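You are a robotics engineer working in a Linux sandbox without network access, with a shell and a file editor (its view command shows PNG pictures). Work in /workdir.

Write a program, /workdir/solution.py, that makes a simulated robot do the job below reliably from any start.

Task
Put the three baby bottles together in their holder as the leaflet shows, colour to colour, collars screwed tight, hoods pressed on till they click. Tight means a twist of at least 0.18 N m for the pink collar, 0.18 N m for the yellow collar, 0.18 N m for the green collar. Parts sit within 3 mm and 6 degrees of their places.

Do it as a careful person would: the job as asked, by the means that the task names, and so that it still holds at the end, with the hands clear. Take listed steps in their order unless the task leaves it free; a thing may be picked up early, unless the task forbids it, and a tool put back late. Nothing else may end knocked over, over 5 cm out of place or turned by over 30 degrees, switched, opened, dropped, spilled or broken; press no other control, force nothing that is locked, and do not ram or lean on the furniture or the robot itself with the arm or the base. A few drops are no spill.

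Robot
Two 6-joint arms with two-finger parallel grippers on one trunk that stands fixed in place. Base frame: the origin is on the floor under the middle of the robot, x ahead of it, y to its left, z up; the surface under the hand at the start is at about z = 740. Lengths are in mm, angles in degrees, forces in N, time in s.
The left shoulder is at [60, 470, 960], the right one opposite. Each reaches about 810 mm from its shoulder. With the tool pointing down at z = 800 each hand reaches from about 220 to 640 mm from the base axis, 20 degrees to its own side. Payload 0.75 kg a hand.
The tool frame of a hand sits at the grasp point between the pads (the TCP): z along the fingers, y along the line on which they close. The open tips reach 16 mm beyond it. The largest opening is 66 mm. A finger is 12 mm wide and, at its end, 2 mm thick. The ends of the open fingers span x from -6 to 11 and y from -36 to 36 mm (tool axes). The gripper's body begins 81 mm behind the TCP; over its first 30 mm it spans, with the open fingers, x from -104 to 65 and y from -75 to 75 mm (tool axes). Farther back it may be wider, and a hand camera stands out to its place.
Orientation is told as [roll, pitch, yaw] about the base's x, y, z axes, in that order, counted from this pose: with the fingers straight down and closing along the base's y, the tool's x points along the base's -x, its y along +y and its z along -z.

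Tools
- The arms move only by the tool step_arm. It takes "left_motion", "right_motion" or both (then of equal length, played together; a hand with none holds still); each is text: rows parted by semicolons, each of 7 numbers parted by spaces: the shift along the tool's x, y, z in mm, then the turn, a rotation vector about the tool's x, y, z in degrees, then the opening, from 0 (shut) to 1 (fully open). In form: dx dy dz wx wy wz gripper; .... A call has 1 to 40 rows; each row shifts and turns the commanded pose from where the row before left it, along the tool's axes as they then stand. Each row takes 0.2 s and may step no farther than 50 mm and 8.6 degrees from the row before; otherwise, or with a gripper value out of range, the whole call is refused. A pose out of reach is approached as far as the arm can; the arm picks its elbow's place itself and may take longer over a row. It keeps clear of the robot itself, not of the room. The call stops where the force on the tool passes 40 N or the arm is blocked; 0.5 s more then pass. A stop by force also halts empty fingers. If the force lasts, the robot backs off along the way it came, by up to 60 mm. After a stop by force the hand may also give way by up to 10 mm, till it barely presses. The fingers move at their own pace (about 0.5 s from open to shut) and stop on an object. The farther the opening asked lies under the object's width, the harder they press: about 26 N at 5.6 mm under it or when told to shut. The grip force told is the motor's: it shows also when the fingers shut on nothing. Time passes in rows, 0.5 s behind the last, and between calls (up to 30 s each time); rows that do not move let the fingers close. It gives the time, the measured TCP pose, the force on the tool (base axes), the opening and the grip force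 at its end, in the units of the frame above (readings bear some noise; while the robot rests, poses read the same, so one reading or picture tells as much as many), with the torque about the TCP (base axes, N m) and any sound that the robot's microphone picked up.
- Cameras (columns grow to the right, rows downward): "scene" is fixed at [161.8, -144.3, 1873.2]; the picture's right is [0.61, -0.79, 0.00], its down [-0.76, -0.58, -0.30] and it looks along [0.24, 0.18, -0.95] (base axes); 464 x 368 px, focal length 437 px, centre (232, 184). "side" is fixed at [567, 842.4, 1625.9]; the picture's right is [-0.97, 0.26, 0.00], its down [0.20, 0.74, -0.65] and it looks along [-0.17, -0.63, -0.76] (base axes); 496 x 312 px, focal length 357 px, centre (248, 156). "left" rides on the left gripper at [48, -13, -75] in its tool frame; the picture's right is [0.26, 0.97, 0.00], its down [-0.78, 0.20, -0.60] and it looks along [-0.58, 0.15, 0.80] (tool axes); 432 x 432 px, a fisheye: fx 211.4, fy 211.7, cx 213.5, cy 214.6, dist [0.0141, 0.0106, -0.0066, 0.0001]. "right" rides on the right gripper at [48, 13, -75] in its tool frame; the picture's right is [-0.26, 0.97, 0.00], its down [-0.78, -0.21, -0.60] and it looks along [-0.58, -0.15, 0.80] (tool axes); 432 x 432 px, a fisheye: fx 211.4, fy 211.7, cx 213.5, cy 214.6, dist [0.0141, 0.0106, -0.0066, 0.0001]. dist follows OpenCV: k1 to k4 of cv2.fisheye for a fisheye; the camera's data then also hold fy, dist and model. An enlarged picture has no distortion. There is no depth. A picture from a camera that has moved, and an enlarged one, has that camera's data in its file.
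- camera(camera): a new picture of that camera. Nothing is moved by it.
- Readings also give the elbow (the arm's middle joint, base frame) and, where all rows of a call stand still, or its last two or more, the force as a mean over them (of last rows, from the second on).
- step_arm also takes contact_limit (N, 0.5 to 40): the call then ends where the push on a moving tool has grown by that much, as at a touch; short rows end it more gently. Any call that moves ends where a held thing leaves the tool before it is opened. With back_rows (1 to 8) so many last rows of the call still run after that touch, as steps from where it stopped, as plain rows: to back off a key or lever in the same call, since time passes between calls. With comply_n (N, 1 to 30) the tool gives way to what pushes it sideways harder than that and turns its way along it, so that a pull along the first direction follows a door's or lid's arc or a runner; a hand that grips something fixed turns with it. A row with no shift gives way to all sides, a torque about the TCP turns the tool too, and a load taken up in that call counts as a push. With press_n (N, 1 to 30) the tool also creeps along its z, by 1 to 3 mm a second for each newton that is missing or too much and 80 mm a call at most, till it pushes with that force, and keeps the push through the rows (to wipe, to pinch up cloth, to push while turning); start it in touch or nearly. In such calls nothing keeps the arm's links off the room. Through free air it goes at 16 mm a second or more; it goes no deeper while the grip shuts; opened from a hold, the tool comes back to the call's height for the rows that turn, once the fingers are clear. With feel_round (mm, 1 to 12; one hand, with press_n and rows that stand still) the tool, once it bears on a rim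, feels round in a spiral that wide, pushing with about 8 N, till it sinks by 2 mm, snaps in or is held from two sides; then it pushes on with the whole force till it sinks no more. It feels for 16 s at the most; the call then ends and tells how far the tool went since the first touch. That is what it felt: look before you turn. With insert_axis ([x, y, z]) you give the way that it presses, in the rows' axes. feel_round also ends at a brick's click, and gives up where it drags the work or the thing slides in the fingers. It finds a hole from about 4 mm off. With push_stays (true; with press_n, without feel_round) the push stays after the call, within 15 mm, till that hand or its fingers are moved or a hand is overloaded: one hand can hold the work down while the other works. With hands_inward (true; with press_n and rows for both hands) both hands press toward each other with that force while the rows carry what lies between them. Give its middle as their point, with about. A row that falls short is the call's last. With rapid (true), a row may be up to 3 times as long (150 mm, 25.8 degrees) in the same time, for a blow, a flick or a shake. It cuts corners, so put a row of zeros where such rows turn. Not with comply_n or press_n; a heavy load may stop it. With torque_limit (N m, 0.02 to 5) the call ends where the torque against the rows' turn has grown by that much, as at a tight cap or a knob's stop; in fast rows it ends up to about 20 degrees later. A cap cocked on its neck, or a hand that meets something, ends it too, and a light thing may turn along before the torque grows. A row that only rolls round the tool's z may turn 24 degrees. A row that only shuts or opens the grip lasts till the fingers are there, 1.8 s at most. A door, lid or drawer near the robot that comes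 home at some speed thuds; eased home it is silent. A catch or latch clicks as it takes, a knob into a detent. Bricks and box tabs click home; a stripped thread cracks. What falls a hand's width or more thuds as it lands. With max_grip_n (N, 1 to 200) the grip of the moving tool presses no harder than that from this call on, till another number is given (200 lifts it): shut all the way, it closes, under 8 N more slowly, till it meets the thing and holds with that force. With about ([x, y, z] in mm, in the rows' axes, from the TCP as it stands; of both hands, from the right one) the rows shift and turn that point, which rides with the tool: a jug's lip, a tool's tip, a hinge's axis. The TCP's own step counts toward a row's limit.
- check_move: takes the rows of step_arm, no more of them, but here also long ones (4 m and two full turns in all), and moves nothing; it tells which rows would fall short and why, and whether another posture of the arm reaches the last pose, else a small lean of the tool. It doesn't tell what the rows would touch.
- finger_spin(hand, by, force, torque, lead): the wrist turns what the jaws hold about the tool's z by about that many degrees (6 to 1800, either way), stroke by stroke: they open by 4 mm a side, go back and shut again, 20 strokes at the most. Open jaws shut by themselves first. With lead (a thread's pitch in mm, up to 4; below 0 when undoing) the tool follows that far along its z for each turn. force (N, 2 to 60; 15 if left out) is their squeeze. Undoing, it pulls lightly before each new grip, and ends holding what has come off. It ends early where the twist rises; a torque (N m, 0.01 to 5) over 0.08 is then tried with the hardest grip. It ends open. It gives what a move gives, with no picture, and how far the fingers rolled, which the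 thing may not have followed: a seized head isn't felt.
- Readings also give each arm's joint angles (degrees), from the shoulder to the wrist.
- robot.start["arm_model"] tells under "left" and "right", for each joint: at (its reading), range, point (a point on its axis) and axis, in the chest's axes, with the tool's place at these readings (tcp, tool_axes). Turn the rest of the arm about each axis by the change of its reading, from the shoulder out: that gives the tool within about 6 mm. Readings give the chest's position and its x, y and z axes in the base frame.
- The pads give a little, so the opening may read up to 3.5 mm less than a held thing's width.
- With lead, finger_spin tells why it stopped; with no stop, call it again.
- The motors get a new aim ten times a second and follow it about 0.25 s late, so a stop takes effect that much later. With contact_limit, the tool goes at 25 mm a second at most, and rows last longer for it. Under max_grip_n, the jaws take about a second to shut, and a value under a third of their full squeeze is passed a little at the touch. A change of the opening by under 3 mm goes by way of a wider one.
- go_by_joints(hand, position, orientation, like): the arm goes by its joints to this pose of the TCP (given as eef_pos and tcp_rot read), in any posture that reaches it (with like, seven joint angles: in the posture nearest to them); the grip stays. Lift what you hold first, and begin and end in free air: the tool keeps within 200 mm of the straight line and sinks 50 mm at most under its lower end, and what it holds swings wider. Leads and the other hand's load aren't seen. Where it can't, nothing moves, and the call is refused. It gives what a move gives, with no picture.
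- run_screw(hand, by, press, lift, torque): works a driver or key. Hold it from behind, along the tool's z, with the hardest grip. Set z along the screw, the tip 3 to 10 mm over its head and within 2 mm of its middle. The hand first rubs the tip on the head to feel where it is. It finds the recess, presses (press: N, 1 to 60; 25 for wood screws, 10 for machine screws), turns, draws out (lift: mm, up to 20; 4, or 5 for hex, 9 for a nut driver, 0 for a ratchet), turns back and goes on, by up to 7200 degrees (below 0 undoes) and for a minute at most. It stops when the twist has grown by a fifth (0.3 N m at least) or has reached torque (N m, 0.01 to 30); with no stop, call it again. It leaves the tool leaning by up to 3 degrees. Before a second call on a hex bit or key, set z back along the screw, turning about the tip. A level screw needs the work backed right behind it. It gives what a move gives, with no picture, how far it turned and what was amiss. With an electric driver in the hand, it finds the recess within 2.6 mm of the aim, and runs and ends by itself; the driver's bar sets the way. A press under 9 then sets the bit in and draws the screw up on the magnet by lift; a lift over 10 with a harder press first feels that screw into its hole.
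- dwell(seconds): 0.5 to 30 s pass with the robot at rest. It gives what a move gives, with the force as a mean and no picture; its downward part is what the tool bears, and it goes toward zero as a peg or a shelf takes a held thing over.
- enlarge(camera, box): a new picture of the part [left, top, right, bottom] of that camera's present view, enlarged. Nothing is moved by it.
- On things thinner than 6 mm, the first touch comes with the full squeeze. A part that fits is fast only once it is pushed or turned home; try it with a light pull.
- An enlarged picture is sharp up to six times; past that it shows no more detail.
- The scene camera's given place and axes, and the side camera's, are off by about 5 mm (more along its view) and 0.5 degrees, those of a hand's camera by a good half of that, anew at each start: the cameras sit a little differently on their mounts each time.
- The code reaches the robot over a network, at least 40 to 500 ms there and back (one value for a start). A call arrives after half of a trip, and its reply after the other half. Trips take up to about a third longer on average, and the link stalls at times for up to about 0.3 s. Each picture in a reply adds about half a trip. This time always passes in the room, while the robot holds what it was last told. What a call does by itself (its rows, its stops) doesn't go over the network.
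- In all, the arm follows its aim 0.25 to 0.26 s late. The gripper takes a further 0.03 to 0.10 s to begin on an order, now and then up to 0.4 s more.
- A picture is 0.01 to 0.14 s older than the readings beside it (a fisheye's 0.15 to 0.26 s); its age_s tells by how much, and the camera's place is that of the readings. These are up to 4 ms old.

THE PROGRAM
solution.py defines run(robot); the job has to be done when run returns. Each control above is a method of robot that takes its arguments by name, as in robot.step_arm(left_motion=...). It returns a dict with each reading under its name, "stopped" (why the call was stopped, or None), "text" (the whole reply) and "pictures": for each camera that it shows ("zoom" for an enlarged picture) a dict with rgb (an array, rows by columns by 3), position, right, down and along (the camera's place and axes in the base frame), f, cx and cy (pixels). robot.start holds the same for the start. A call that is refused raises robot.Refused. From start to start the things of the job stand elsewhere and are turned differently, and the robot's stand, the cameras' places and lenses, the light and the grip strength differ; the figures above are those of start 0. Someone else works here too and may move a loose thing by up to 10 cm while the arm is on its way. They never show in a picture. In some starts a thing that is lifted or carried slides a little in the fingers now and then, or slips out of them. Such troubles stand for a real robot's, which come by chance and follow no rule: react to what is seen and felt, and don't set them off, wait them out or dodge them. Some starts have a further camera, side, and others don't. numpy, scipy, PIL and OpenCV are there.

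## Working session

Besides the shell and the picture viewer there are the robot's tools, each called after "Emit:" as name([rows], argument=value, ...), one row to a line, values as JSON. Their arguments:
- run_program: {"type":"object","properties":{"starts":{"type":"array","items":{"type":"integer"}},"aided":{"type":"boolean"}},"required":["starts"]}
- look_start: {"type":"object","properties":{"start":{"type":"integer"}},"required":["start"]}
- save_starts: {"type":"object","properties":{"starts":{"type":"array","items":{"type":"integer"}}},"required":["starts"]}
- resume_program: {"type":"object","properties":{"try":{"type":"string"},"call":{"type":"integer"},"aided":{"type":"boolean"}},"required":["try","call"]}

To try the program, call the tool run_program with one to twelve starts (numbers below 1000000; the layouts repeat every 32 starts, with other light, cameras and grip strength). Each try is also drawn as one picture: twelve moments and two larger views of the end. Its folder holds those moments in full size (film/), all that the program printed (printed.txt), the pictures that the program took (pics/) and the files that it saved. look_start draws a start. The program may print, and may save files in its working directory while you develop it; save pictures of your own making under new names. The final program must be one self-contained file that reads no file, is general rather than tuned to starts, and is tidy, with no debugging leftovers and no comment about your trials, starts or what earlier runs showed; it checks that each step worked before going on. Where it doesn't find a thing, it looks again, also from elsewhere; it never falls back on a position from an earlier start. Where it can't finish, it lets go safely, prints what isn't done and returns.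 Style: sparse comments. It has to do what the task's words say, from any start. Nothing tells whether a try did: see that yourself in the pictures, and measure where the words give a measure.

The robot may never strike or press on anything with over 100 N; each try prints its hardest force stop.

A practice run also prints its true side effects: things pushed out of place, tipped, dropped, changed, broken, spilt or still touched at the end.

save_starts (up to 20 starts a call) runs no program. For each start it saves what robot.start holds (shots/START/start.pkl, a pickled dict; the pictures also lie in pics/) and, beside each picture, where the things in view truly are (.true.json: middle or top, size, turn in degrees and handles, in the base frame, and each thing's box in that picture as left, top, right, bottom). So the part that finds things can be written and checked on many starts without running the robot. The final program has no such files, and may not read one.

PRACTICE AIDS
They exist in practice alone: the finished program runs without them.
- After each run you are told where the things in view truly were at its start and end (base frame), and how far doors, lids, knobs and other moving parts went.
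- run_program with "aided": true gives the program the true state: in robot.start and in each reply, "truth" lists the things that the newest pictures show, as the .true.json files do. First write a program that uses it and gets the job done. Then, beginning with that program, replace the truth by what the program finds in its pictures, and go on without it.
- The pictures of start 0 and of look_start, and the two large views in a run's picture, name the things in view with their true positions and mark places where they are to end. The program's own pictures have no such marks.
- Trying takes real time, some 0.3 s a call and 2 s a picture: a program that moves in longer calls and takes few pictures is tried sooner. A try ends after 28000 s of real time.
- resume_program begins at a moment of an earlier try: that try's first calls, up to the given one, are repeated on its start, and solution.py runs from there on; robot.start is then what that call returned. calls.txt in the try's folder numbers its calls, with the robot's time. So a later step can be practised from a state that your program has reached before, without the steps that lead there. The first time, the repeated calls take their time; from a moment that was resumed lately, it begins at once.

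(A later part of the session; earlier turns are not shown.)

```bash
cd /workdir && ls runs/036_start242 && wc -l runs/036_start242/calls.txt && ls runs/036_start242/pics | wc -l && cat src/f_job.py
```

```text
calls.txt
film
film.png
pics
printed.txt
solution.py
453 runs/036_start242/calls.txt
368


# ---------------------------------------------------------------- the job

PARKED = {'left': np.array([85, -45, 135, 0, 85, 0.0]), 'right': np.array([-15, -45, 135, 0, 85, 0.0])}
OUTLOOKS = {'left': (((400, 200), 0, 0), ((380, 60), 15, 70), ((440, 380), 10, -70), ((380, 500), 0, 0)),
            'right': (((420, -150), 10, -70), ((360, -20), 15, 60), ((380, -200), 0, 0))}
THREAD_TURN, THREAD_PITCH, COLLAR_DROP = 546.0, 4.0, 6.0
TIGHT = 0.22


class Job:
    def __init__(self, robot):
        self.world = World(robot)
        self.out, self.unsure, self.target, self.tries = set(self.world.arms), [], None, Counter()
        self.fast = set()  # collars that are tight and hoods that have clicked

    def count(self, *what):
        self.tries[what] += 1
        return self.tries[what]

    # getting about

    def park(self, arm):
        if arm in self.out:
            arm.move(route(arm, *arm.pose_at(PARKED[arm.side]), self.world.ground()))
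            self.out.remove(arm)

    def travel(self, arm, p, R):
        for other in self.world.arms:
            if other is not arm:
                self.park(other)
        self.out.add(arm)
        arm.move(route(arm, p, R, self.world.ground()), rest=1)

    def withdraw(self, arm, height):
        """Straight up as far as the arm's reach allows, then leaning."""
        p, R = arm.pose()
        steps = np.arange(height, 0, -3)
        straight = steps[arm.margin(p + UP * steps[:, None], R) > min(0.5, arm.margin(p, R) - 1)].max(initial=0)
        path = arm.line(p + UP * straight, R, 12)
        if straight < height:
            path += arm.line(*raised(arm, p, R, p[2] + height), 12, (p + UP * straight, R))
        arm.move(path, rest=1)

    def look_at(self, point, tried):
        """Look at a point from a side that isn't among the tried headings."""
        R = tool(TILTS[:6, None], HEADINGS)
        p = point + UP * 95 - heading(HEADINGS) * 60
        seen = sum((20 * ramp(angle(heading(HEADINGS), heading(way)), 80, 0) for way in tried), 0)
        ground = self.world.ground()
        crowd = ground.cost(p[:, None] + hand_points(OPEN) @ np.swapaxes(R, -1, -2))
        cost = np.array([strain(arm, p, R) + seen + crowd for arm in self.world.arms])
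        side, tilt, way = np.unravel_index(cost.argmin(), cost.shape)
        tried.append(HEADINGS[way])
        arm = self.world.arms[side]
        self.travel(arm, p[way], R[tilt, way])
        return arm, self.world.look(arm)

    # finding the parts

    def overlook(self):
        for arm in self.world.arms:
            self.park(arm)
        return self.world.look_from_above()

    def look_round(self, arm, shift=0.0):
        for (x, y), tilt, yaw in OUTLOOKS[arm.side]:
            p = np.array([x, y + shift, 950.0])
            self.travel(arm, p, tool(tilt, bearing(p - arm.shoulder)) @ rot_z(-yaw))
            yield self.world.look(arm)

    def survey(self, needed):
        """Find the needed parts: from above, then with the hand cameras, which this also calibrates."""
        world = self.world
        for attempt in range(3):
            above = self.overlook()
            for arm in world.arms[::-1]:
                if arm.doubt() > 0.6 or any(part.state == 'lost' for part in needed):
                    for view in self.look_round(arm, (0, 40, -40)[attempt]):
                        if view.placed and attempt:
                            world.follow_holder(view, arm)
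                            world.search(view, arm, fallen=True, least=0.4 - 0.1 * attempt)
            world.observe(above, world.scene)
            world.clutter.add(above, world.standing(), world.plate())
            if all(arm.doubt() < 0.6 for arm in world.arms) and all(part.state != 'lost' for part in needed):
                return
        world.refuted.clear()

    def examine(self, part):
        """See from two sides how a fallen or propped part rests."""
        world, first, tried = self.world, part.at(part.p), []
        views = [self.look_at(first.middle, tried)[1] for _ in range(2)]
        others = [other for other in world.standing() if other is not part]
        guesses = [first] + [solid for view in views for lying in (False, True)
                             for _, solid in candidates(view, part.kind, part.colour, others, lying)[:4]]
        plain = [fit(views, guess, others, [5, 5, 1], [2, 2, 12] if guess.lean > 20 else 0) for guess in guesses]
        plain, askew = (max(fits, key=lambda item: item[1] * all(apart(item[0], other) for other in others))
                        for fits in (plain, [propped(views, guess, others) for guess in guesses]))
        solid, support = askew if askew[1] > plain[1] + 0.05 else plain
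        note('examined', part, '%.2f' % support, solid.middle, round(solid.lean), round(bearing(solid.axis)), truth_near(solid.middle, 60))  #DBG
        part.put(solid if support > 0.42 else first, [1.5, 1.5, 1])
        part.examined, part.missed = True, 0
        if support <= 0.42:
            world.lose(part)

    def tell_bottles_apart(self):
        """Give each loose bottle the colour of its band; gives the pairs of bottle and stack."""
        bottles = [part for part in self.world.having('loose') if part.kind == 'bottle']
        free = [i for i, stack in enumerate(self.world.stacks) if len(stack) == 1]
        tried = {bottle: [] for bottle in bottles}
        for _ in range(3 * len(bottles)):
            bottle = min(bottles, key=lambda part: np.diff(np.sort(part.votes))[-1] + 0.2 * len(tried[part]))
            if np.diff(np.sort(bottle.votes))[-1] > 0.5 or bottle.state != 'loose':
                break
            self.look_at(bottle.p + bottle.axis * 80, tried[bottle])
        order = max(itertools.permutations(free, len(bottles)),
                    key=lambda order: sum(bottle.votes[i] for bottle, i in zip(bottles, order)))
        return [(bottle, self.world.stacks[i]) for bottle, i in zip(bottles, order)]

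    # taking and putting

    def confirm(self, arm, part, again=False):
        """Look at a part that is about to be gripped; when it was just seen from above, a fainter outline will do."""
        world = self.world
        view = world.look(arm)
        solid, support = fit([view], part, world.standing(), 5, 6 * (part.lean > 2), FAR_REACHES)
        note('confirm %.2f %.2f' % (view.support.get(part, 0), support), solid.p - part.p, round(solid.lean))  #DBG
        in_place, fitted = view.support.get(part, 0), part.state == 'fitted'
        faint = 0.1 < max(support, in_place) < 0.5 and part.lean < 2 and not fitted and not again
        if faint and self.count('faint', part) == 1:
            part.state, part.examined = 'loose', False
            raise Changed('the %s needs a closer look' % part)
        if support > max(0.45, in_place + (0.1 if part.lean < 2 else -0.05)):
            part.put(solid, [1, 1, 1], 'fitted' if fitted else 'loose')
        elif in_place < (0.25 if again else 0.4):
            if not fitted:
                world.lose(part)
            raise Trouble("the %s isn't where it was" % part)

    def take(self, arm, part, tilt):
        world, kind = self.world, part.kind
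        turns, cost = grasps(arm, part, world.ground(column(world, part)), 15)
        way, planned, above = cost[tilt].argmin(), part.at(part.p), approach_height(part)
        note('TAKE', part, part.p, round(part.lean), arm.side, 'tilt', TILTS[tilt], 'way', HEADINGS[way], 'cost %.1f' % cost[tilt, way])  #DBG

        def grasp():
            R = align(planned.axis, part.axis) @ turns[tilt, way]
            return grip_point(part) + part.axis * toe(kind, TILTS[tilt]) - R @ pad(kind), R

        p, R = grasp()
        arm.grip = 1.0
        self.travel(arm, *raised(arm, p, R, p[2] + above))
        self.confirm(arm, part)
        if norm(part.middle - planned.middle) > 15 or angle(part.axis, planned.axis) > 20:
            raise Changed('the %s has moved' % part)
        arm.grip = opening(kind) / OPEN
        part.shunned += (R,)
        self.descend(arm, *grasp(), above)
        for _ in range(3):
            self.confirm(arm, part, again=True)
            arm.settle(*grasp(), pad(kind), 1.0)
            arm.set_grip(0)
            p, R = arm.pose()
            note('grip', arm.width, R.T @ (grasp()[0] - p), truth_near(part.p, 25))  #DBG
            if -5 < arm.width - 2 * GRIPS[kind].radius < 2:
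                break
            arm.set_grip(opening(kind))
        else:
            raise Trouble('the grip on the %s is wrong' % part)
        arm.held, part.state, part.shunned = part, 'held', ()
        arm.set_hold(part.at(part.p + R[:, 1] * (R[:, 1] @ (p - grip_point(part)))))
        self.withdraw(arm, 15 + (self.rise_off(part) if part.p[2] > TABLE + 5 else 0))

    def rise_off(self, part):
        stacked = any(norm(stack[0].p[:2] - part.p[:2]) < 20 for stack in self.world.stacks)
        return SEATS[part.kind].clear if stacked else 0

    def descend(self, arm, p, R, height):
        """Come down onto a pose from over it, in stages so short that a touch stays light."""
        over = raised(arm, p, R, p[2] + height)
        path = arm.line(*over, 8) if norm(over[0] - arm.pose()[0]) > 1.5 else []
        for z in np.linspace(height, 0, int(height / 20) + 2)[1:]:
            stage = raised(arm, p, R, p[2] + z) if z else (p, R)
            path += arm.line(*stage, 9, over)
            for _ in range(2):
                arm.move(path)
                off, path = arm.pose()[0] - stage[0], arm.line(*stage, 9)
                if max(norm(off[:2]), off[2]) < 7:
                    break
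            else:
                raise Trouble('the %s hand is blocked' % arm.side)
            path, over = [], stage

    def put(self, arm, stack, spot):
        """Lower the held part onto its stack, or onto a spot on the table, and let go."""
        world, part = self.world, arm.held
        seat = Seat(0, 4, 8, 3) if spot else SEATS[part.kind]
        goal = (lambda: spot) if spot else (lambda: seated(part, stack))
        turns, cost = grasps(arm, goal(), world.ground([] if spot else stack), seat.clear + 6)
        tilt = tilt_in_hand(arm)
        turned = turns[tilt, cost[tilt].argmin()]
        note('PUT', part, goal().p, 'tilt', TILTS[tilt], 'way', HEADINGS[cost[tilt].argmin()], 'cost %.1f' % cost[tilt].min())  #DBG

        def pose(lift):
            R = align(turned @ arm.hold[1][:, 2], goal().axis) @ turned
            met = stack[-1] if lift > 9 and not spot else goal()
            return np.r_[met.p[:2], goal().p[2] + lift] - R @ arm.hold[0], R

        def height():
            return arm.load().middle[2] - goal().middle[2]

        def check_hold(limit):
            if angle(arm.load().axis, goal().axis) > limit or arm.margin(*pose(0)) < -2:
                raise Trouble('the %s has turned in the fingers' % part)

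        self.travel(arm, *pose(seat.clear + 6))
        view = world.look(arm)
        if not spot and max(view.support.get(below, 0) for below in stack) < 0.4:
            raise Trouble("the %s isn't where it was" % stack[-1])
        if spot and any(not apart(spot, other) for other in world.standing()):
            raise Trouble('the place for the %s is taken' % part)
        check_hold(20)
        if norm((pose(0)[0] - arm.pose()[0])[:2]) > 3 or angle(arm.load().axis, goal().axis) > 4:
            arm.move(arm.line(*pose(seat.clear + 6), 6))
        inward = -0.4 * heading(bearing(goal().p - arm.shoulder))
        arm.heard, miss, low = '', inward, 0
        clicks = part.kind == 'hood' and not spot
        for attempt in range(8):
            over = min(seat.entry + 3.5, 8 if low else np.inf)
            p, R = pose(over)
            arm.move(arm.line(p + miss, R, 8))
            if not spot:
                mouth = arm.hold[0] + arm.hold[1][:, 2] * 42 * (part.kind == 'vent')
                world.look(arm)
                if not low:
                    check_hold(8)
                p, R = pose(over)
                arm.settle(p + miss, R, mouth, 1.5)
            for lift in (seat.entry - 6, 0) if over > 13 else (0,):
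                p, R = pose(lift)
                arm.follow(arm.line(p + miss * (lift > 0 or over < 13), R, 3, arm.pose_at(arm.centre)), push=0)
                if height() > lift + 4:
                    break
            else:
                arm.press(seat.push)
                if clicks and not arm.clicked():
                    arm.press(seat.push + 7)
            note('down', arm.load().p - goal().p, arm.force, arm.heard)  #DBG
            # a part that is nearly home may already hold on to the bottle, so it isn't lifted far again
            low += height() < (4 if clicks else 15 if spot and attempt else 7)
            if (arm.clicked() if clicks else height() < 2.8) or low > (0 if spot else 2):
                break
            miss = inward + 1.0 * heading(137.5 * attempt) * (attempt > 0)
            arm.ease_off()
            world.loosen(stack[1:] if stack else [], 1.0)
        if not low and not (clicks and arm.clicked()):
            raise Trouble('the %s would not go down' % part)
        arm.ease_off(0.3 if part.kind == 'teat' else -0.3)
        placed = arm.load()
        self.let_go(arm, opening(part.kind))
        if spot:
            part.put(spot.at(np.r_[placed.p[:2], spot.p[2]]), [1.5, 1.5, 0.7])
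            part.examined, part.stopovers = spot.lean < 1 and placed.p[2] < spot.p[2] + 7, part.stopovers + 1
        else:
            part.put(goal(), [1.2, 1.2, 0.7], 'fitted')
            self.jolted(stack)
            stack.append(part)
            part.to_turn = THREAD_TURN
            if clicks and arm.clicked():
                self.fast.add(part)
        self.withdraw(arm, approach_height(part))

    def jolted(self, stack):
        """Admit that a touch has moved the bottle in its ring, and the holder a little."""
        self.world.loosen(stack[1:], 1.0, 0.25)
        self.world.loosen([each[0] for each in self.world.stacks], 0.5, 0.1)

    def let_go(self, arm, width=OPEN):
        arm.held = None
        arm.set_grip(width)

    def inspect(self, stack, arm=None):
        """See that the top part of a stack sits straight in its place; else press it home or count it as loose."""
        world, part, tried, views = self.world, stack[-1], [], []
        others = [other for other in world.standing() if other is not part]
        for least in (0.45, 0.45, 0.3):
            views.append(world.look(arm) if arm and not views else self.look_at(part.middle + UP * 10, tried)[1])
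            goal = seated(part, stack[:-1])
            goal.p -= UP * COLLAR_DROP * ramp(part.to_turn, THREAD_TURN, 0)
            _, straight = fit(views, goal, others, [1, 1, 0.5], 0.5, (4, 3, 2, 2))
            solid, support = fit(views, goal, others, [2, 2, 2], 1 if part.kind == 'hood' else 3, (12, 8, 5, 3, 2, 2))
            off = solid.middle - goal.middle
< truncated lines 303-332 >
...ed():
            self.fast.add(part)
        arm.ease_off()
        self.let_go(arm)
        part.put(part.at(np.r_[stack[0].p[:2], part.p[2]], np.eye(3)), [1.5, 1.5, 2], 'fitted')
        self.jolted(stack)
        self.withdraw(arm, 50)

    # screwing

    def plan_stroke(self, stack, tips, span):
        """Arm, tilt and run of headings for turning the collar clockwise by up to span degrees."""
        ground, ways = self.world.ground(stack), np.arange(0, -720, -6)
        R = tool(TILTS[:7, None], ways)
        p = tips - R @ [TIP_X, 0, TIP_Z]
        crowd = np.tile(ground.cost(p[:, :60, None] + hand_points(OPEN) @ np.swapaxes(R[:, :60], -1, -2)), 2)
        options = []
        for arm in self.world.arms:
            q = arm.joints_for(p, R)
            margin = np.minimum(arm.margin(p, R), arm.margin(p + UP * 12, R))
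            fine = (margin > 2) & (crowd < 14) & (np.abs(q[..., 3]) < 60)
            cost = strain(arm, p, R) + crowd
            for tilt, first in zip(*np.nonzero(fine[:, :60])):
                steps = np.argmin(np.r_[fine[tilt, first:first + int(span / 6) + 2], False]) - 1
                if steps > 1:
                    worth = min(steps * 6, span) / (6 + cost[tilt, first:first + steps + 1].mean())
                    options.append((worth, arm, TILTS[tilt], ways[first], min(steps * 6, span)))
        if not options:
            raise Trouble('no hand can turn the %s' % stack[-1])
        return max(options, key=lambda option: option[0])[1:]

    def grip_top(self, stack, over_foot, span):
        """Grip a collar or hood with the fingertips that far over its foot; gives the arm and the degrees it can turn."""
        collar = stack[-1]
        arm, tilt, way, span = self.plan_stroke(stack, collar.p + UP * over_foot, span)
        tip = np.array([TIP_X if tilt else 1.5, 0, TIP_Z])
        R = tool(tilt, way)
        note('STROKE', collar, collar.p, arm.side, 'tilt', tilt, 'way', way, 'span', span)  #DBG

        def pose():
            return collar.p + UP * (over_foot + 5 * np.sin(np.radians(tilt))) - R @ tip, R

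        if norm(arm.pose()[0] - pose()[0]) < 25 and arm.grip == 1 and self.is_clear(arm, pose()[0], R, stack):
            arm.move(self.round_about(arm, *pose(), tip), rest=1)
        else:
            arm.grip = 1.0
            self.travel(arm, *raised(arm, *pose(), TABLE + 185))
            self.confirm(arm, collar)
            self.descend(arm, *pose(), TABLE + 185 - pose()[0][2])
        self.confirm(arm, collar)
        arm.settle(*pose(), tip, 0.8)
        arm.set_grip(0)
        note('collar grip', arm.width, arm.pose()[0] - pose()[0], truth_near(collar.p, 25))  #DBG
        if not 41 < arm.width < 56:
            raise Trouble('the grip on the %s is wrong' % collar)
        return arm, span

    def round_about(self, arm, p, R, tip):
        """Joint positions that turn the open hand round the collar to a pose."""
        p0, R0 = arm.pose()
        tilts = angle(R0[:, 2], -UP), angle(R[:, 2], -UP)
        ways = np.array([bearing(R0[:, 1]), bearing(R[:, 1])]) - 90
        rolls = arm.q[5], arm.joints_for(p, R)[5]
        ways[1] += 360 * np.round((ways[0] - (rolls[1] - rolls[0]) - ways[1]) / 360)
        s = eased(int(max(abs(ways[1] - ways[0]), 1.5 * abs(tilts[1] - tilts[0])) / 6) + 3)
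        turns = tool(tilts[0] + s[:, 0] * (tilts[1] - tilts[0]), ways[0] + s[:, 0] * (ways[1] - ways[0]))
        return list(arm.joints_for((1 - s) * (p0 + R0 @ tip) + s * (p + R @ tip) - turns @ tip, turns))

    def is_clear(self, arm, p, R, stack):
        path = np.array(self.round_about(arm, p, R, np.array([TIP_X, 0, TIP_Z])))
        X = np.array([at + hand_points(OPEN) @ turned.T for at, turned in map(arm.pose_at, path)])
        return np.minimum(path - JOINT_LO, JOINT_HI - path).min() > 0.5 and self.world.ground(stack).cost(X).max() < 16

    @staticmethod
    def circling(arm):
        """Gives the joint positions for the present grip turned clockwise about the collar's axis."""
        p, R = arm.pose()
        centre = p + R @ [TIP_X if angle(R[:, 2], -UP) > 3 else 1.5, 0, TIP_Z]

        def circle(degrees, drop=0):
            turned = rot_z(-degrees)
            return arm.joints_for(centre + turned @ (p - centre) - np.multiply.outer(drop, UP), turned @ R)

        return circle

    @staticmethod
    def twist(arm, path, torque):
        """Turn the gripped collar, pressing on; gives the degrees turned and the reason of a stop."""
        before = bearing(arm.pose()[1][:, 1])
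        p, R = arm.pose(); centre = p + R @ [TIP_X, 0, TIP_Z]  #DBG
        stopped = arm.follow(path, push=arm.push, rest=3, torque_limit=torque)
        turned = (before - bearing(arm.pose()[1][:, 1]) + 20) % 360 - 20
        note('twist', len(path), 'turned %.0f' % turned, 'F', arm.force, 'T', np.round(arm.torque * 100), arm.pose()[0] + arm.pose()[1] @ R.T @ (centre - p) - centre, stopped and stopped[:60])  #DBG
        return turned, stopped

    def unhand(self, arm, stack, turned):
        collar = stack[-1]
        arm.ease_off()
        arm.set_grip(OPEN)
        lowest = TABLE + SEATS['collar'].height - COLLAR_DROP
        collar.p = np.r_[collar.p[:2], max(collar.p[2] - turned * THREAD_PITCH / 360, lowest)]
        self.jolted(stack)

    @staticmethod
    def bear_down(arm, at, load):
        """Push on the gripped collar until the force reads about that load; False where that was stopped."""
        push = 10.0
        for _ in range(4):
            if arm.press(push, 3, at):
                return False
            note('pressed', arm.push, arm.force, arm.width)  #DBG
            if arm.force[2] > load - 2 or push > 34:
                break
            push += min(0.8 * (load - arm.force[2]), 10)
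        return True

    def screw(self, stack):
        """Run the collar down and tighten it, pressing so that the bottle can't spin in its ring."""
        collar, load = stack[-1], 28.0
        while collar.to_turn > 35:
            arm, span = self.grip_top(stack, 5, min(collar.to_turn - 10, 290))
            circle, a = self.circling(arm), np.linspace(0, span, int(span / 8) + 2)[1:]
            arm.press(11)
            turned, stopped = self.twist(arm, circle(a, a * THREAD_PITCH / 360), 0.15)
            self.unhand(arm, stack, turned)
            collar.to_turn -= max(turned, 120 if stopped else 25)
        for _ in range(14):
            arm, span = self.grip_top(stack, 18.5, 70)
            circle, total, stopped = self.circling(arm), 0.0, None
            for _ in range(2):
                if not self.bear_down(arm, circle(total), load):
                    stopped = 'force'
                    break
                turned, stopped = self.twist(arm, circle(total + np.arange(2.5, max(span - total, 25) + 1, 2.5)), TIGHT)
                total += turned
                if 'torque' not in str(stopped):
                    break
            self.unhand(arm, stack, total)
            if 'torque' in str(stopped):
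                self.fast.add(collar)
                collar.to_turn = 0
                self.withdraw(arm, 42)
                return self.inspect(stack, arm)
            load = np.clip(load + (-1.5 if stopped else 2), 22, 35)
        raise Trouble('the %s would not get tight' % collar)

    # the order of work

    def covering(self, stack):
        """The loose parts that rest on a stack."""
        return [part for part in self.world.having('loose') if norm((part.middle - stack[0].p)[:2]) < 25]

    def pairs(self, kind):
        """The loose parts of a kind with the stacks that they go on; one that rests askew on its stack comes first."""
        if kind == 'bottle':
            return self.tell_bottles_apart()
        parts = [part for part in self.world.having('loose') if part.kind == kind]
        stacks = [stack for stack in self.world.stacks if len(stack) == ORDER.index(kind) + 1]
        pairs = [(part, stack) for part in parts for stack in stacks if part.colour in (None, stack[0].colour)]
        return [(part, stack) for part, stack in pairs if part in self.covering(stack)] or pairs

    def choose(self, kind, planner):
        """The next part, its stack and its move."""
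        pairs = self.pairs(kind)
        if not pairs:
            raise Trouble('found no %s' % kind)
        cost = {(part, stack[0]): min(planner.direct(part, stack).cost, planner.taking(part).min() + 20)
                for part, stack in pairs}
        count = min(len({key[k] for key in cost}) for k in (0, 1))
        matchings = [some for some in itertools.combinations(cost, count)
                     if all(len(set(keys)) == count for keys in zip(*some))]
        chosen = min(matchings, key=lambda some: sum(map(cost.get, some)))
        part, stack = min((pair for pair in pairs if (pair[0], pair[1][0]) in chosen),
                          key=lambda pair: planner.taking(pair[0]).min())
        return part, stack, planner.next_move(part, stack)

    def clear_away(self, parts, planner):
        """Bring one of the parts to a free place, if that can be done."""
        for part in parts:
            move = planner.aside(part)
            if move.cost < IMPOSSIBLE:
                self.target = None
                self.take(move.arm, part, move.tilt)
                self.deliver(move.arm, move.spot)
                return True
        return False

    def deliver(self, arm, spot):
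        self.put(arm, self.target, spot)
        if not spot:
            self.inspect(self.target, arm)

    def step(self):
        """Do the next thing that the leaflet asks for; gives False when all is done."""
        world = self.world
        for part in world.having('loose'):
            if not part.examined:
                self.examine(part)
                return True
        if self.unsure:
            stack = self.unsure.pop()
            covering = self.covering(stack)
            if not covering and len(stack) > 1:
                self.inspect(stack)
            elif covering and self.tries['seat', covering[0]] > 1 and self.clear_away(covering, Planner(world)):
                self.unsure.append(stack)
            return True
        for stack in world.stacks:
            if len(stack) == 5 and stack[-1] not in self.fast:
                self.screw(stack)
                return True
            if len(stack) == 6 and stack[-1] not in self.fast and self.count('click', stack[-1]) < 3:
                self.press_home(stack)
                return True
        done = min(len(stack) for stack in world.stacks) - 1
        if done == len(ORDER):
            return False
        kind = ORDER[done]
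        needed = [part for part in world.having('lost') if part.kind in ('ring', kind)]
        if needed:
            self.survey(needed)
            if any(not part.examined for part in world.having('loose')):
                return True
        planner = Planner(world)
        if kind == 'bottle' and self.clear_away(planner.shut_in_later(), planner):
            return True
        part, self.target, move = self.choose(kind, planner)
        strays = [other for other in self.covering(self.target) if other is not part]
        if self.clear_away(itertools.chain(strays, planner.in_the_way(part)), planner):
            return True
        if move.cost > IMPOSSIBLE:
            part.examined = False
            raise Trouble('no hand can bring the %s to its place' % part)
        self.take(move.arm, part, move.tilt)
        self.deliver(move.arm, move.spot)
        return True

    def free_hands(self):
        for arm in self.out:
            arm.ease_off()
            if not arm.held:
                self.let_go(arm, max(arm.width + 14, 50))
            self.withdraw(arm, 60)

    def set_aside(self, arm):
        """Put the held part on the table: upright if its turn in the fingers allows, else as straight as can be."""
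        key = self.world.arms.index(arm), tilt_in_hand(arm)
        for askew, limit in ((False, 25), (True, IMPOSSIBLE)):
            spots = sorted(Planner(self.world).spots(arm.held, askew), key=lambda option: option[1][key])
            if spots and spots[0][1][key] < limit:
                return self.put(arm, None, spots[0][0])
        raise Trouble('there is no place for the %s' % arm.held)

    def recover(self, trouble):
        """After a step has failed: get clear, see how things stand, and deal with what a hand still holds."""
        world = self.world
        self.free_hands()
        holding = [arm for arm in world.arms if arm.held]
        if holding or isinstance(trouble, Dropped):
            self.overlook()
        if isinstance(trouble, Dropped):
            self.unsure = list(world.stacks)
        for arm in holding:
            part, key = arm.held, (world.arms.index(arm), tilt_in_hand(arm))
            cost = Planner(world).putting(part, self.target) if self.target else None
            if self.target and self.count('put', part) % 2 and cost[key] < min(cost.min() + 7, 25):
                self.deliver(arm, None)
            else:
                self.unsure += [self.target] if self.target else []
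                self.set_aside(arm)

    def work(self):
        trouble, patience = None, 20
        for count in range(120):
            try:
                if not count:
                    self.survey(self.world.parts)
                if trouble:
                    self.recover(trouble)
                trouble = None
                if not self.step():
                    return
            except Changed as change:
                print('Planning anew: %s.' % change)
                note('CHANGED', change)  #DBG
            except (Trouble, self.world.robot.Refused) as error:
                print('Trying again: %s.' % error)
                note('TROUBLE', error)  #DBG
                trouble, patience = error, patience - 1
                if not patience:
                    return

    def missing(self):
        for stack in self.world.stacks:
            if len(stack) > 4 and stack[-1] not in self.fast:
                yield ('tightening the %s' if len(stack) == 5 else 'pressing the %s on till it clicks') % stack[-1]
            yield from ('fitting the %s %s' % (stack[0].colour, kind) for kind in ORDER[len(stack) - 1:])

    def run(self):
        refusals = Trouble, self.world.robot.Refused
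        try:
            self.work()
        except Exception as error:
            print('Stopping: %r' % error)
            import traceback; note('CRASH', traceback.format_exc())  #DBG
        missing = list(self.missing())
        if missing:
            with suppress(*refusals):
                self.free_hands()
        for arm in self.world.arms:
            for _ in range(3):
                with suppress(*refusals):
                    if arm.held:
                        self.set_aside(arm)
            with suppress(*refusals):
                self.park(arm)
        print('Not done: %s.' % ', '.join(missing) if missing else 'All three bottles are assembled.')
```

View /workdir/runs/036_start242/film.png

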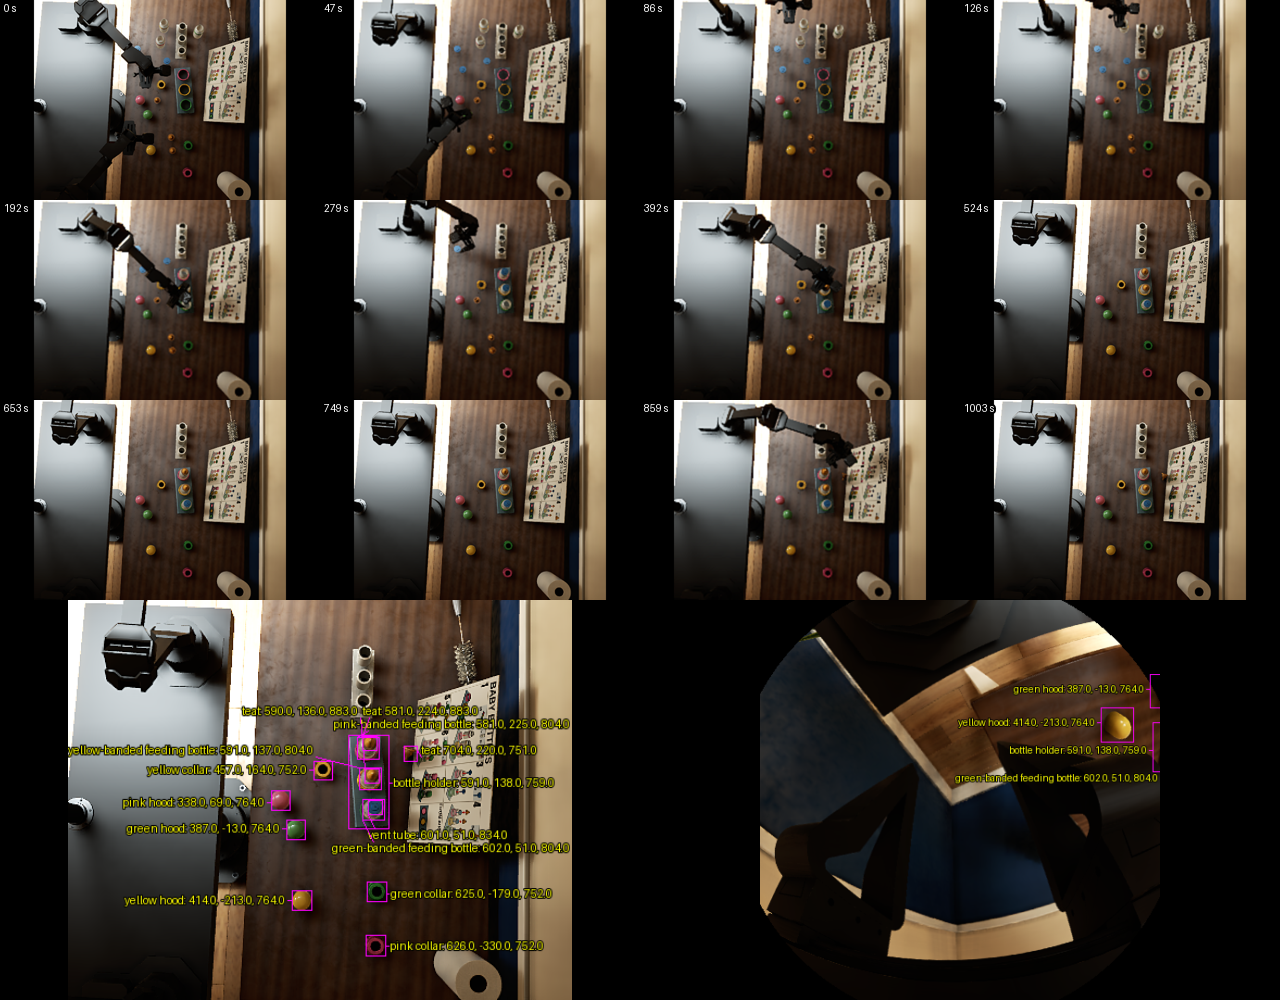

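```bash
cd /workdir && cut -c1-170 runs/036_start242/calls.txt | sed -n '1,3p;290,400p'; cat /tmp/mm.py; ls runs/036_start242/pics | tail -5
```

```text
1 8.8 s step_arm
2 13.9 s step_arm
3 14.4 s camera
290 640.4 s step_arm
291 640.8 s camera
292 644.3 s step_arm
293 653.1 s step_arm
294 653.5 s camera
295 654.0 s enlarge
296 654.6 s enlarge
297 655.3 s enlarge
298 655.9 s enlarge
299 656.5 s enlarge
300 657.1 s enlarge
301 657.7 s enlarge
302 658.3 s enlarge
303 658.9 s enlarge
304 669.1 s step_arm
305 672.0 s step_arm
306 672.4 s camera
307 674.5 s step_arm
308 676.0 s step_arm
309 677.9 s step_arm
310 680.2 s step_arm
311 681.9 s step_arm
312 683.2 s step_arm
313 685.8 s step_arm
314 688.3 s step_arm
315 688.7 s camera
316 691.7 s step_arm
317 692.1 s camera
318 694.2 s step_arm
319 695.8 s step_arm
320 697.3 s step_arm
321 697.7 s camera
322 699.4 s step_arm
323 700.9 s step_arm
324 705.1 s step_arm
325 705.5 s camera
326 708.7 s step_arm
327 717.7 s step_arm
328 718.1 s camera
329 718.7 s enlarge
330 719.3 s enlarge
331 719.9 s enlarge
332 720.5 s enlarge
333 721.1 s enlarge
334 721.7 s enlarge
335 722.3 s enlarge
336 722.9 s enlarge
337 723.5 s enlarge
338 733.4 s step_arm
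339 735.5 s step_arm
340 735.9 s camera
341 739.4 s step_arm
342 748.2 s step_arm
343 748.6 s camera
344 749.2 s enlarge
345 749.8 s enlarge
346 750.4 s enlarge
347 751.0 s enlarge
348 751.6 s enlarge
349 752.1 s enlarge
350 752.8 s enlarge
351 753.4 s enlarge
352 754.0 s enlarge
353 762.4 s step_arm
354 763.7 s step_arm
355 766.4 s step_arm
356 774.1 s step_arm
357 774.5 s camera
358 775.1 s enlarge
359 775.7 s enlarge
360 776.3 s enlarge
361 776.9 s enlarge
362 777.5 s enlarge
363 778.1 s enlarge
364 778.8 s enlarge
365 779.4 s enlarge
366 780.0 s enlarge
367 790.5 s step_arm
368 790.9 s camera
369 793.0 s step_arm
370 793.4 s camera
371 799.5 s step_arm
372 799.9 s camera
373 803.3 s step_arm
374 803.7 s camera
375 807.0 s step_arm
376 807.4 s camera
377 810.3 s step_arm
378 810.7 s camera
379 812.6 s step_arm
380 815.3 s step_arm
381 818.7 s step_arm
382 819.1 s camera
383 824.1 s step_arm
384 824.5 s camera
385 827.6 s step_arm
386 830.3 s step_arm
387 832.6 s step_arm
388 833.0 s camera
389 835.6 s step_arm
390 836.0 s camera
391 839.3 s step_arm
392 842.0 s step_arm
393 846.7 s step_arm
394 847.1 s camera
395 852.7 s step_arm
396 853.1 s camera
397 856.5 s step_arm
398 859.3 s step_arm
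399 863.4 s step_arm
400 863.8 s camera
import cv2,sys,numpy as np,glob
run=sys.argv[1]; ims=[]
for n in sys.argv[2:]:
    f=glob.glob('/workdir/runs/%s/pics/%03d_*.png'%(run,int(n)))[0]
    a=cv2.imread(f)[60:340,76:356]; a=(255*(a/255.)**0.6).astype(np.uint8); cv2.putText(a,n,(3,14),0,.5,(0,255,255),1); ims.append(a)
while len(ims)%5: ims.append(ims[0]*0)
cv2.imwrite('/tmp/m.png',np.vstack([np.hstack(ims[i:i+5]) for i in range(0,len(ims),5)]))
492_left.png
496_left.json
496_left.png
498_left.json
498_left.png
```

```bash
cd /workdir && cat src/e_plan.py
```

```text
# ---------------------------------------------------------------- planning

TILTS = np.array([0, 6, 12, 18, 24, 30, 36, 41, 46, 51, 56, 62, 75, 90, 105, 120, 135, 150, 180,
                  -25, -37, -45, -53, -62, -75, -90, -105, -120, -135, -150])
HEADINGS = np.arange(0, 360, 12)
IMPOSSIBLE = 60.0
Move = namedtuple('Move', 'cost arm tilt spot')


def tool(tilt, way):
    """The tool's turn with the fingers leaning by tilt toward the heading way, the camera behind them."""
    return rot_z(way) @ rot_y(-np.asarray(tilt, float)) @ DOWN


def pad(kind):
    """The point of the tool that goes to a part's grip."""
    return np.array([TIP_X, 0, TIP_Z - GRIPS[kind].depth])


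def tilt_in_hand(arm):
    """Which of the tilts brings the held part nearest to upright."""
    return np.argmax(tool(TILTS, 0)[:, 2] @ arm.hold[1][:, 2])


def toe(kind, tilt):
    """How much higher a leaning hand grips, so that its fingertips' corners stay off a teat's flange."""
    return 4 * abs(np.sin(np.radians(tilt))) * (kind == 'teat')


def opening(kind):
    return min(OPEN, 2 * GRIPS[kind].radius + 18)


def grip_point(solid):
    return solid.p + solid.axis * GRIPS[solid.kind].height


def strain(arm, p, R):
    """How awkward poses are for the arm."""
    q = arm.joints_for(p, R)
    margin = np.minimum(q - JOINT_LO, JOINT_HI - q).min(-1)
    from_trunk = norm((p - HAND * R[..., 2])[..., :2])
    return (100 * (margin < 1) + 3 * ramp(margin, 14, 1) ** 2 + (q[..., 3] / 50) ** 2 + 0.6 * (q[..., 5] / 120) ** 2
            + 1.5 * ramp(q[..., 2], 65, 30) + (angle(R[..., 2], -UP) / 24) ** 2 + 8 * ramp(from_trunk, 260, 225))


def grasps(arm, solid, ground, lift):
    """Tool turns for holding solid, by tilt and heading, and their costs; the hand must be free to rise by lift."""
    frame = solid.R
    if solid.lean > 20:
        frame = rot_z(bearing(solid.axis)) @ rot_y(solid.lean)
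    R = frame @ tool(TILTS[:, None], HEADINGS)
    p = grip_point(solid) - R @ pad(solid.kind)
    cost = np.maximum(strain(arm, p, R), strain(arm, p + UP * lift, R)) + 1.5 * (TILTS[:, None] < 0)
    cost += 100 * ((np.abs(R[..., 2, 1]) > 0.45) | (angle(R[..., 2], -UP) > 65)) + 30 * R[..., 2, 1] ** 2
    for failed in solid.shunned:
        cost += 15 * ramp(np.sum(R * failed, (-1, -2)), 2.8, 3)
    fit_for = cost < IMPOSSIBLE
    cost[fit_for] += ground.cost(p[fit_for, None] + hand_points(opening(solid.kind)) @ np.swapaxes(R[fit_for], -1, -2))
    return R, cost


def approach_height(solid):
    """How far over its grasp the hand stands clear of a part."""
    return max(solid.skin(3)[:, 2].max() + 18, TABLE + 60) - grip_point(solid)[2] + GRIPS[solid.kind].depth


def seated(part, stack):
    """The part as it is to sit on the stack."""
    return Solid(part.kind, part.colour, np.r_[centre_of(stack), TABLE + SEATS[part.kind].height])


def centre_of(stack):
    return np.mean([part.p[:2] for part in stack[{1: 0, 2: 1, 3: 1, 4: 1, 5: 4}[len(stack)]:]], 0)


def column(world, part):
    """The part and all that is under it."""
    return [other for other in world.standing() if norm(other.p[:2] - part.p[:2]) < 15]


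class Planner:
    """Chooses arms and tilts; a part keeps its tilt in the hand, so taking and putting it share one."""

    def __init__(self, world):
        self.world, self.known = world, {}

    def by_tilt(self, solid, lift, ground):
        return np.array([grasps(arm, solid, ground, lift)[1].min(1) for arm in self.world.arms])

    def taking(self, part):
        if part not in self.known:
            self.known[part] = self.by_tilt(part, 15, self.world.ground(column(self.world, part)))
        return self.known[part]

    def putting(self, part, stack):
        key = part.kind, stack[0]
            cost = self.by_tilt(seated(part, stack), SEATS[part.kind].clear + 6, self.world.ground(stack))
            # a hand that leans far sees a collar's way over the neck too poorly
            self.known[key] = cost + 100 * (TILTS < 0) + 8 * ramp(TILTS, 20, 40) * (part.kind == 'collar')

    def best(self, cost, spot=None):
        side, tilt = np.unravel_index(cost.argmin(), cost.shape)
        return Move(cost[side, tilt], self.world.arms[side], tilt, spot)

    def direct(self, part, stack):
        return self.best(self.taking(part) + self.putting(part, stack))

    def spots(self, part, askew=False):
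        """Poses at free places on the table, with the costs of holding the part there; a fallen part may lie again."""
        ground, fallen = self.world.ground([part], self.world.finished()), part.lean > 20 or askew
        room = (part.shape.span if fallen else part.shape.radius) + 22
        free = widened(np.maximum(ground.tight, ground.clutter), room) < TABLE + 1
        places = AREA[::10, ::10][free[::10, ::10] & (AREA[::10, ::10, 0] > 270)]
        far = np.max([norm(places - arm.shoulder) for arm in self.world.arms], 0)
        poses = resting_poses(part.kind, (0,) + FALLEN_LEANS[part.kind][:int(fallen)] + (15, 30, 45) * askew, 40)
        for place, (R, z) in itertools.product(places[np.argsort(far)[:20:1 + askew]], poses):
            solid = resting(part, place + UP * (TABLE + z), R)
            unsteady = 8 * (part.kind == 'vent' and solid.lean < 60) + 0.3 * min(solid.lean, 50) * askew
            yield solid, self.by_tilt(solid, 15, ground) + unsteady

    def aside(self, part):
        """The move that brings a part to a free place."""
        moves = [self.best(self.taking(part) + cost, solid) for solid, cost in self.spots(part)]
        return min(moves, key=lambda move: move.cost, default=Move(np.inf, None, None, None))

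    def shut_in_later(self):
        """The loose parts that will be hard to get at once the bottles stand in the holder, and those in their way."""
        loose = self.world.having('loose')
        for part in loose:
            earlier = [other for other in loose if ORDER.index(other.kind) < ORDER.index(part.kind)]
            if part.kind != 'bottle' and min(norm(part.p - stack[0].p) for stack in self.world.stacks) < 260:
                later = self.by_tilt(part, 15, self.world.ground(earlier + [part], self.world.finished())).min()
                if later > 20:
                    yield from self.in_the_way(part)
                if later > self.taking(part).min() + 10:
                    yield part

    def in_the_way(self, part):
        """The loose parts without which this one would be much easier to get at."""
        for other in self.world.having('loose'):
            if self.taking(part).min() > 20 and other is not part and norm(other.p - part.p) < 200:
                if self.by_tilt(part, 15, self.world.ground([part, other])).min() < self.taking(part).min() - 15:
                    yield other

    def next_move(self, part, stack):
        """The move onto the stack, or first to a place on the table from where that goes better in one or two more."""
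        move, putting = self.direct(part, stack), self.putting(part, stack)
        detour = (6 if part.lean > 20 else 2.5) + 15 * max(part.stopovers - 1, 0)
        least = min(move.cost, 100)
        spots = list(self.spots(part)) if least > self.taking(part).min() + putting.min() + detour else []
        if spots:
            costs = np.array([cost for _, cost in spots])
            onward = (costs + putting).min((1, 2)) + detour
            onward = np.minimum(onward, ((costs[:, None] + costs).min((2, 3)) + onward).min(1) + detour)
            for (solid, cost), rest in zip(spots, onward):
                first = self.best(self.taking(part) + cost, solid)
                if first.cost + rest < least:
                    move, least = first, first.cost + rest
        return move


def raised(arm, p, R, z):
    """The pose lifted to the height z, and leaning outward as far as the arm's reach then needs."""
    p = np.r_[p[:2], max(z, p[2])]
    across = heading(bearing(p - arm.shoulder) - 90)
    leans = turn(across * np.array([0, 4, 8, 12, 17, 22, 28, 35, 45, -10, -20])[:, None]) @ R
    margins = arm.margin(p, leans)
    return p, leans[np.argmax(np.minimum(margins, 4))]


def route(arm, p, R, ground):
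    """Joint positions that lead up, over all that stands in between, and down to a pose."""
    start = arm.pose()
    points = hand_points(arm.width)
    if arm.held:
        points = np.vstack([points, (arm.load().skin(25) - start[0]) @ start[1]])
    for z in np.arange(min(start[0][2], p[2]), 1100, 15):
        first, last = raised(arm, *start, z), raised(arm, p, R, z)
        across = arm.swing(arm.joints_for(*first), arm.joints_for(*last))
        X = np.array([at + points @ turned.T for at, turned in map(arm.pose_at, across)])
        if ground.depth(ground.wide, X).max() < -12 and X[..., 2].min() > TABLE + 75:
            break
    up = arm.line(*first) if norm(first[0] - start[0]) > 1 else []
    down = arm.line(p, R, start=last) if norm(last[0] - p) > 1 else []
    return up + across + down
```

```bash
cd /workdir && ls runs/036_start242/pics | grep -v json | grep -v zoom | sed 's/.png//' | tr '\n' ' '
```

```text
000_left 000_right 000_scene 000_side 005_scene 018_right 021_right 024_right 029_left 032_left 035_left 038_left 040_left 044_left 050_left 052_left 061_left 064_left 067_left 073_left 075_left 083_left 086_left 089_left 094_left 096_left 104_left 107_left 110_left 115_left 117_left 126_left 128_left 132_left 136_left 139_left 147_left 150_left 153_left 158_left 160_left 167_left 173_right 177_right 181_right 194_left 198_left 202_left 206_left 212_left 214_left 219_left 223_left 225_left 232_left 235_right 239_right 244_right 255_left 259_left 264_left 267_scene 279_left 281_left 285_scene 297_left 307_left 309_left 313_left 318_left 322_scene 334_left 337_scene 349_left 359_left 361_left 365_left 369_left 372_scene 384_left 387_scene 401_scene 412_left 414_left 416_left 418_left 420_left 422_left 427_left 429_left 433_left 435_left 439_left 441_left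 446_left 448_left 452_left 454_left 458_left 460_left 465_left 467_left 471_left 473_left 477_left 479_left 484_left 486_left 490_left 492_left 496_left 498_left 
```

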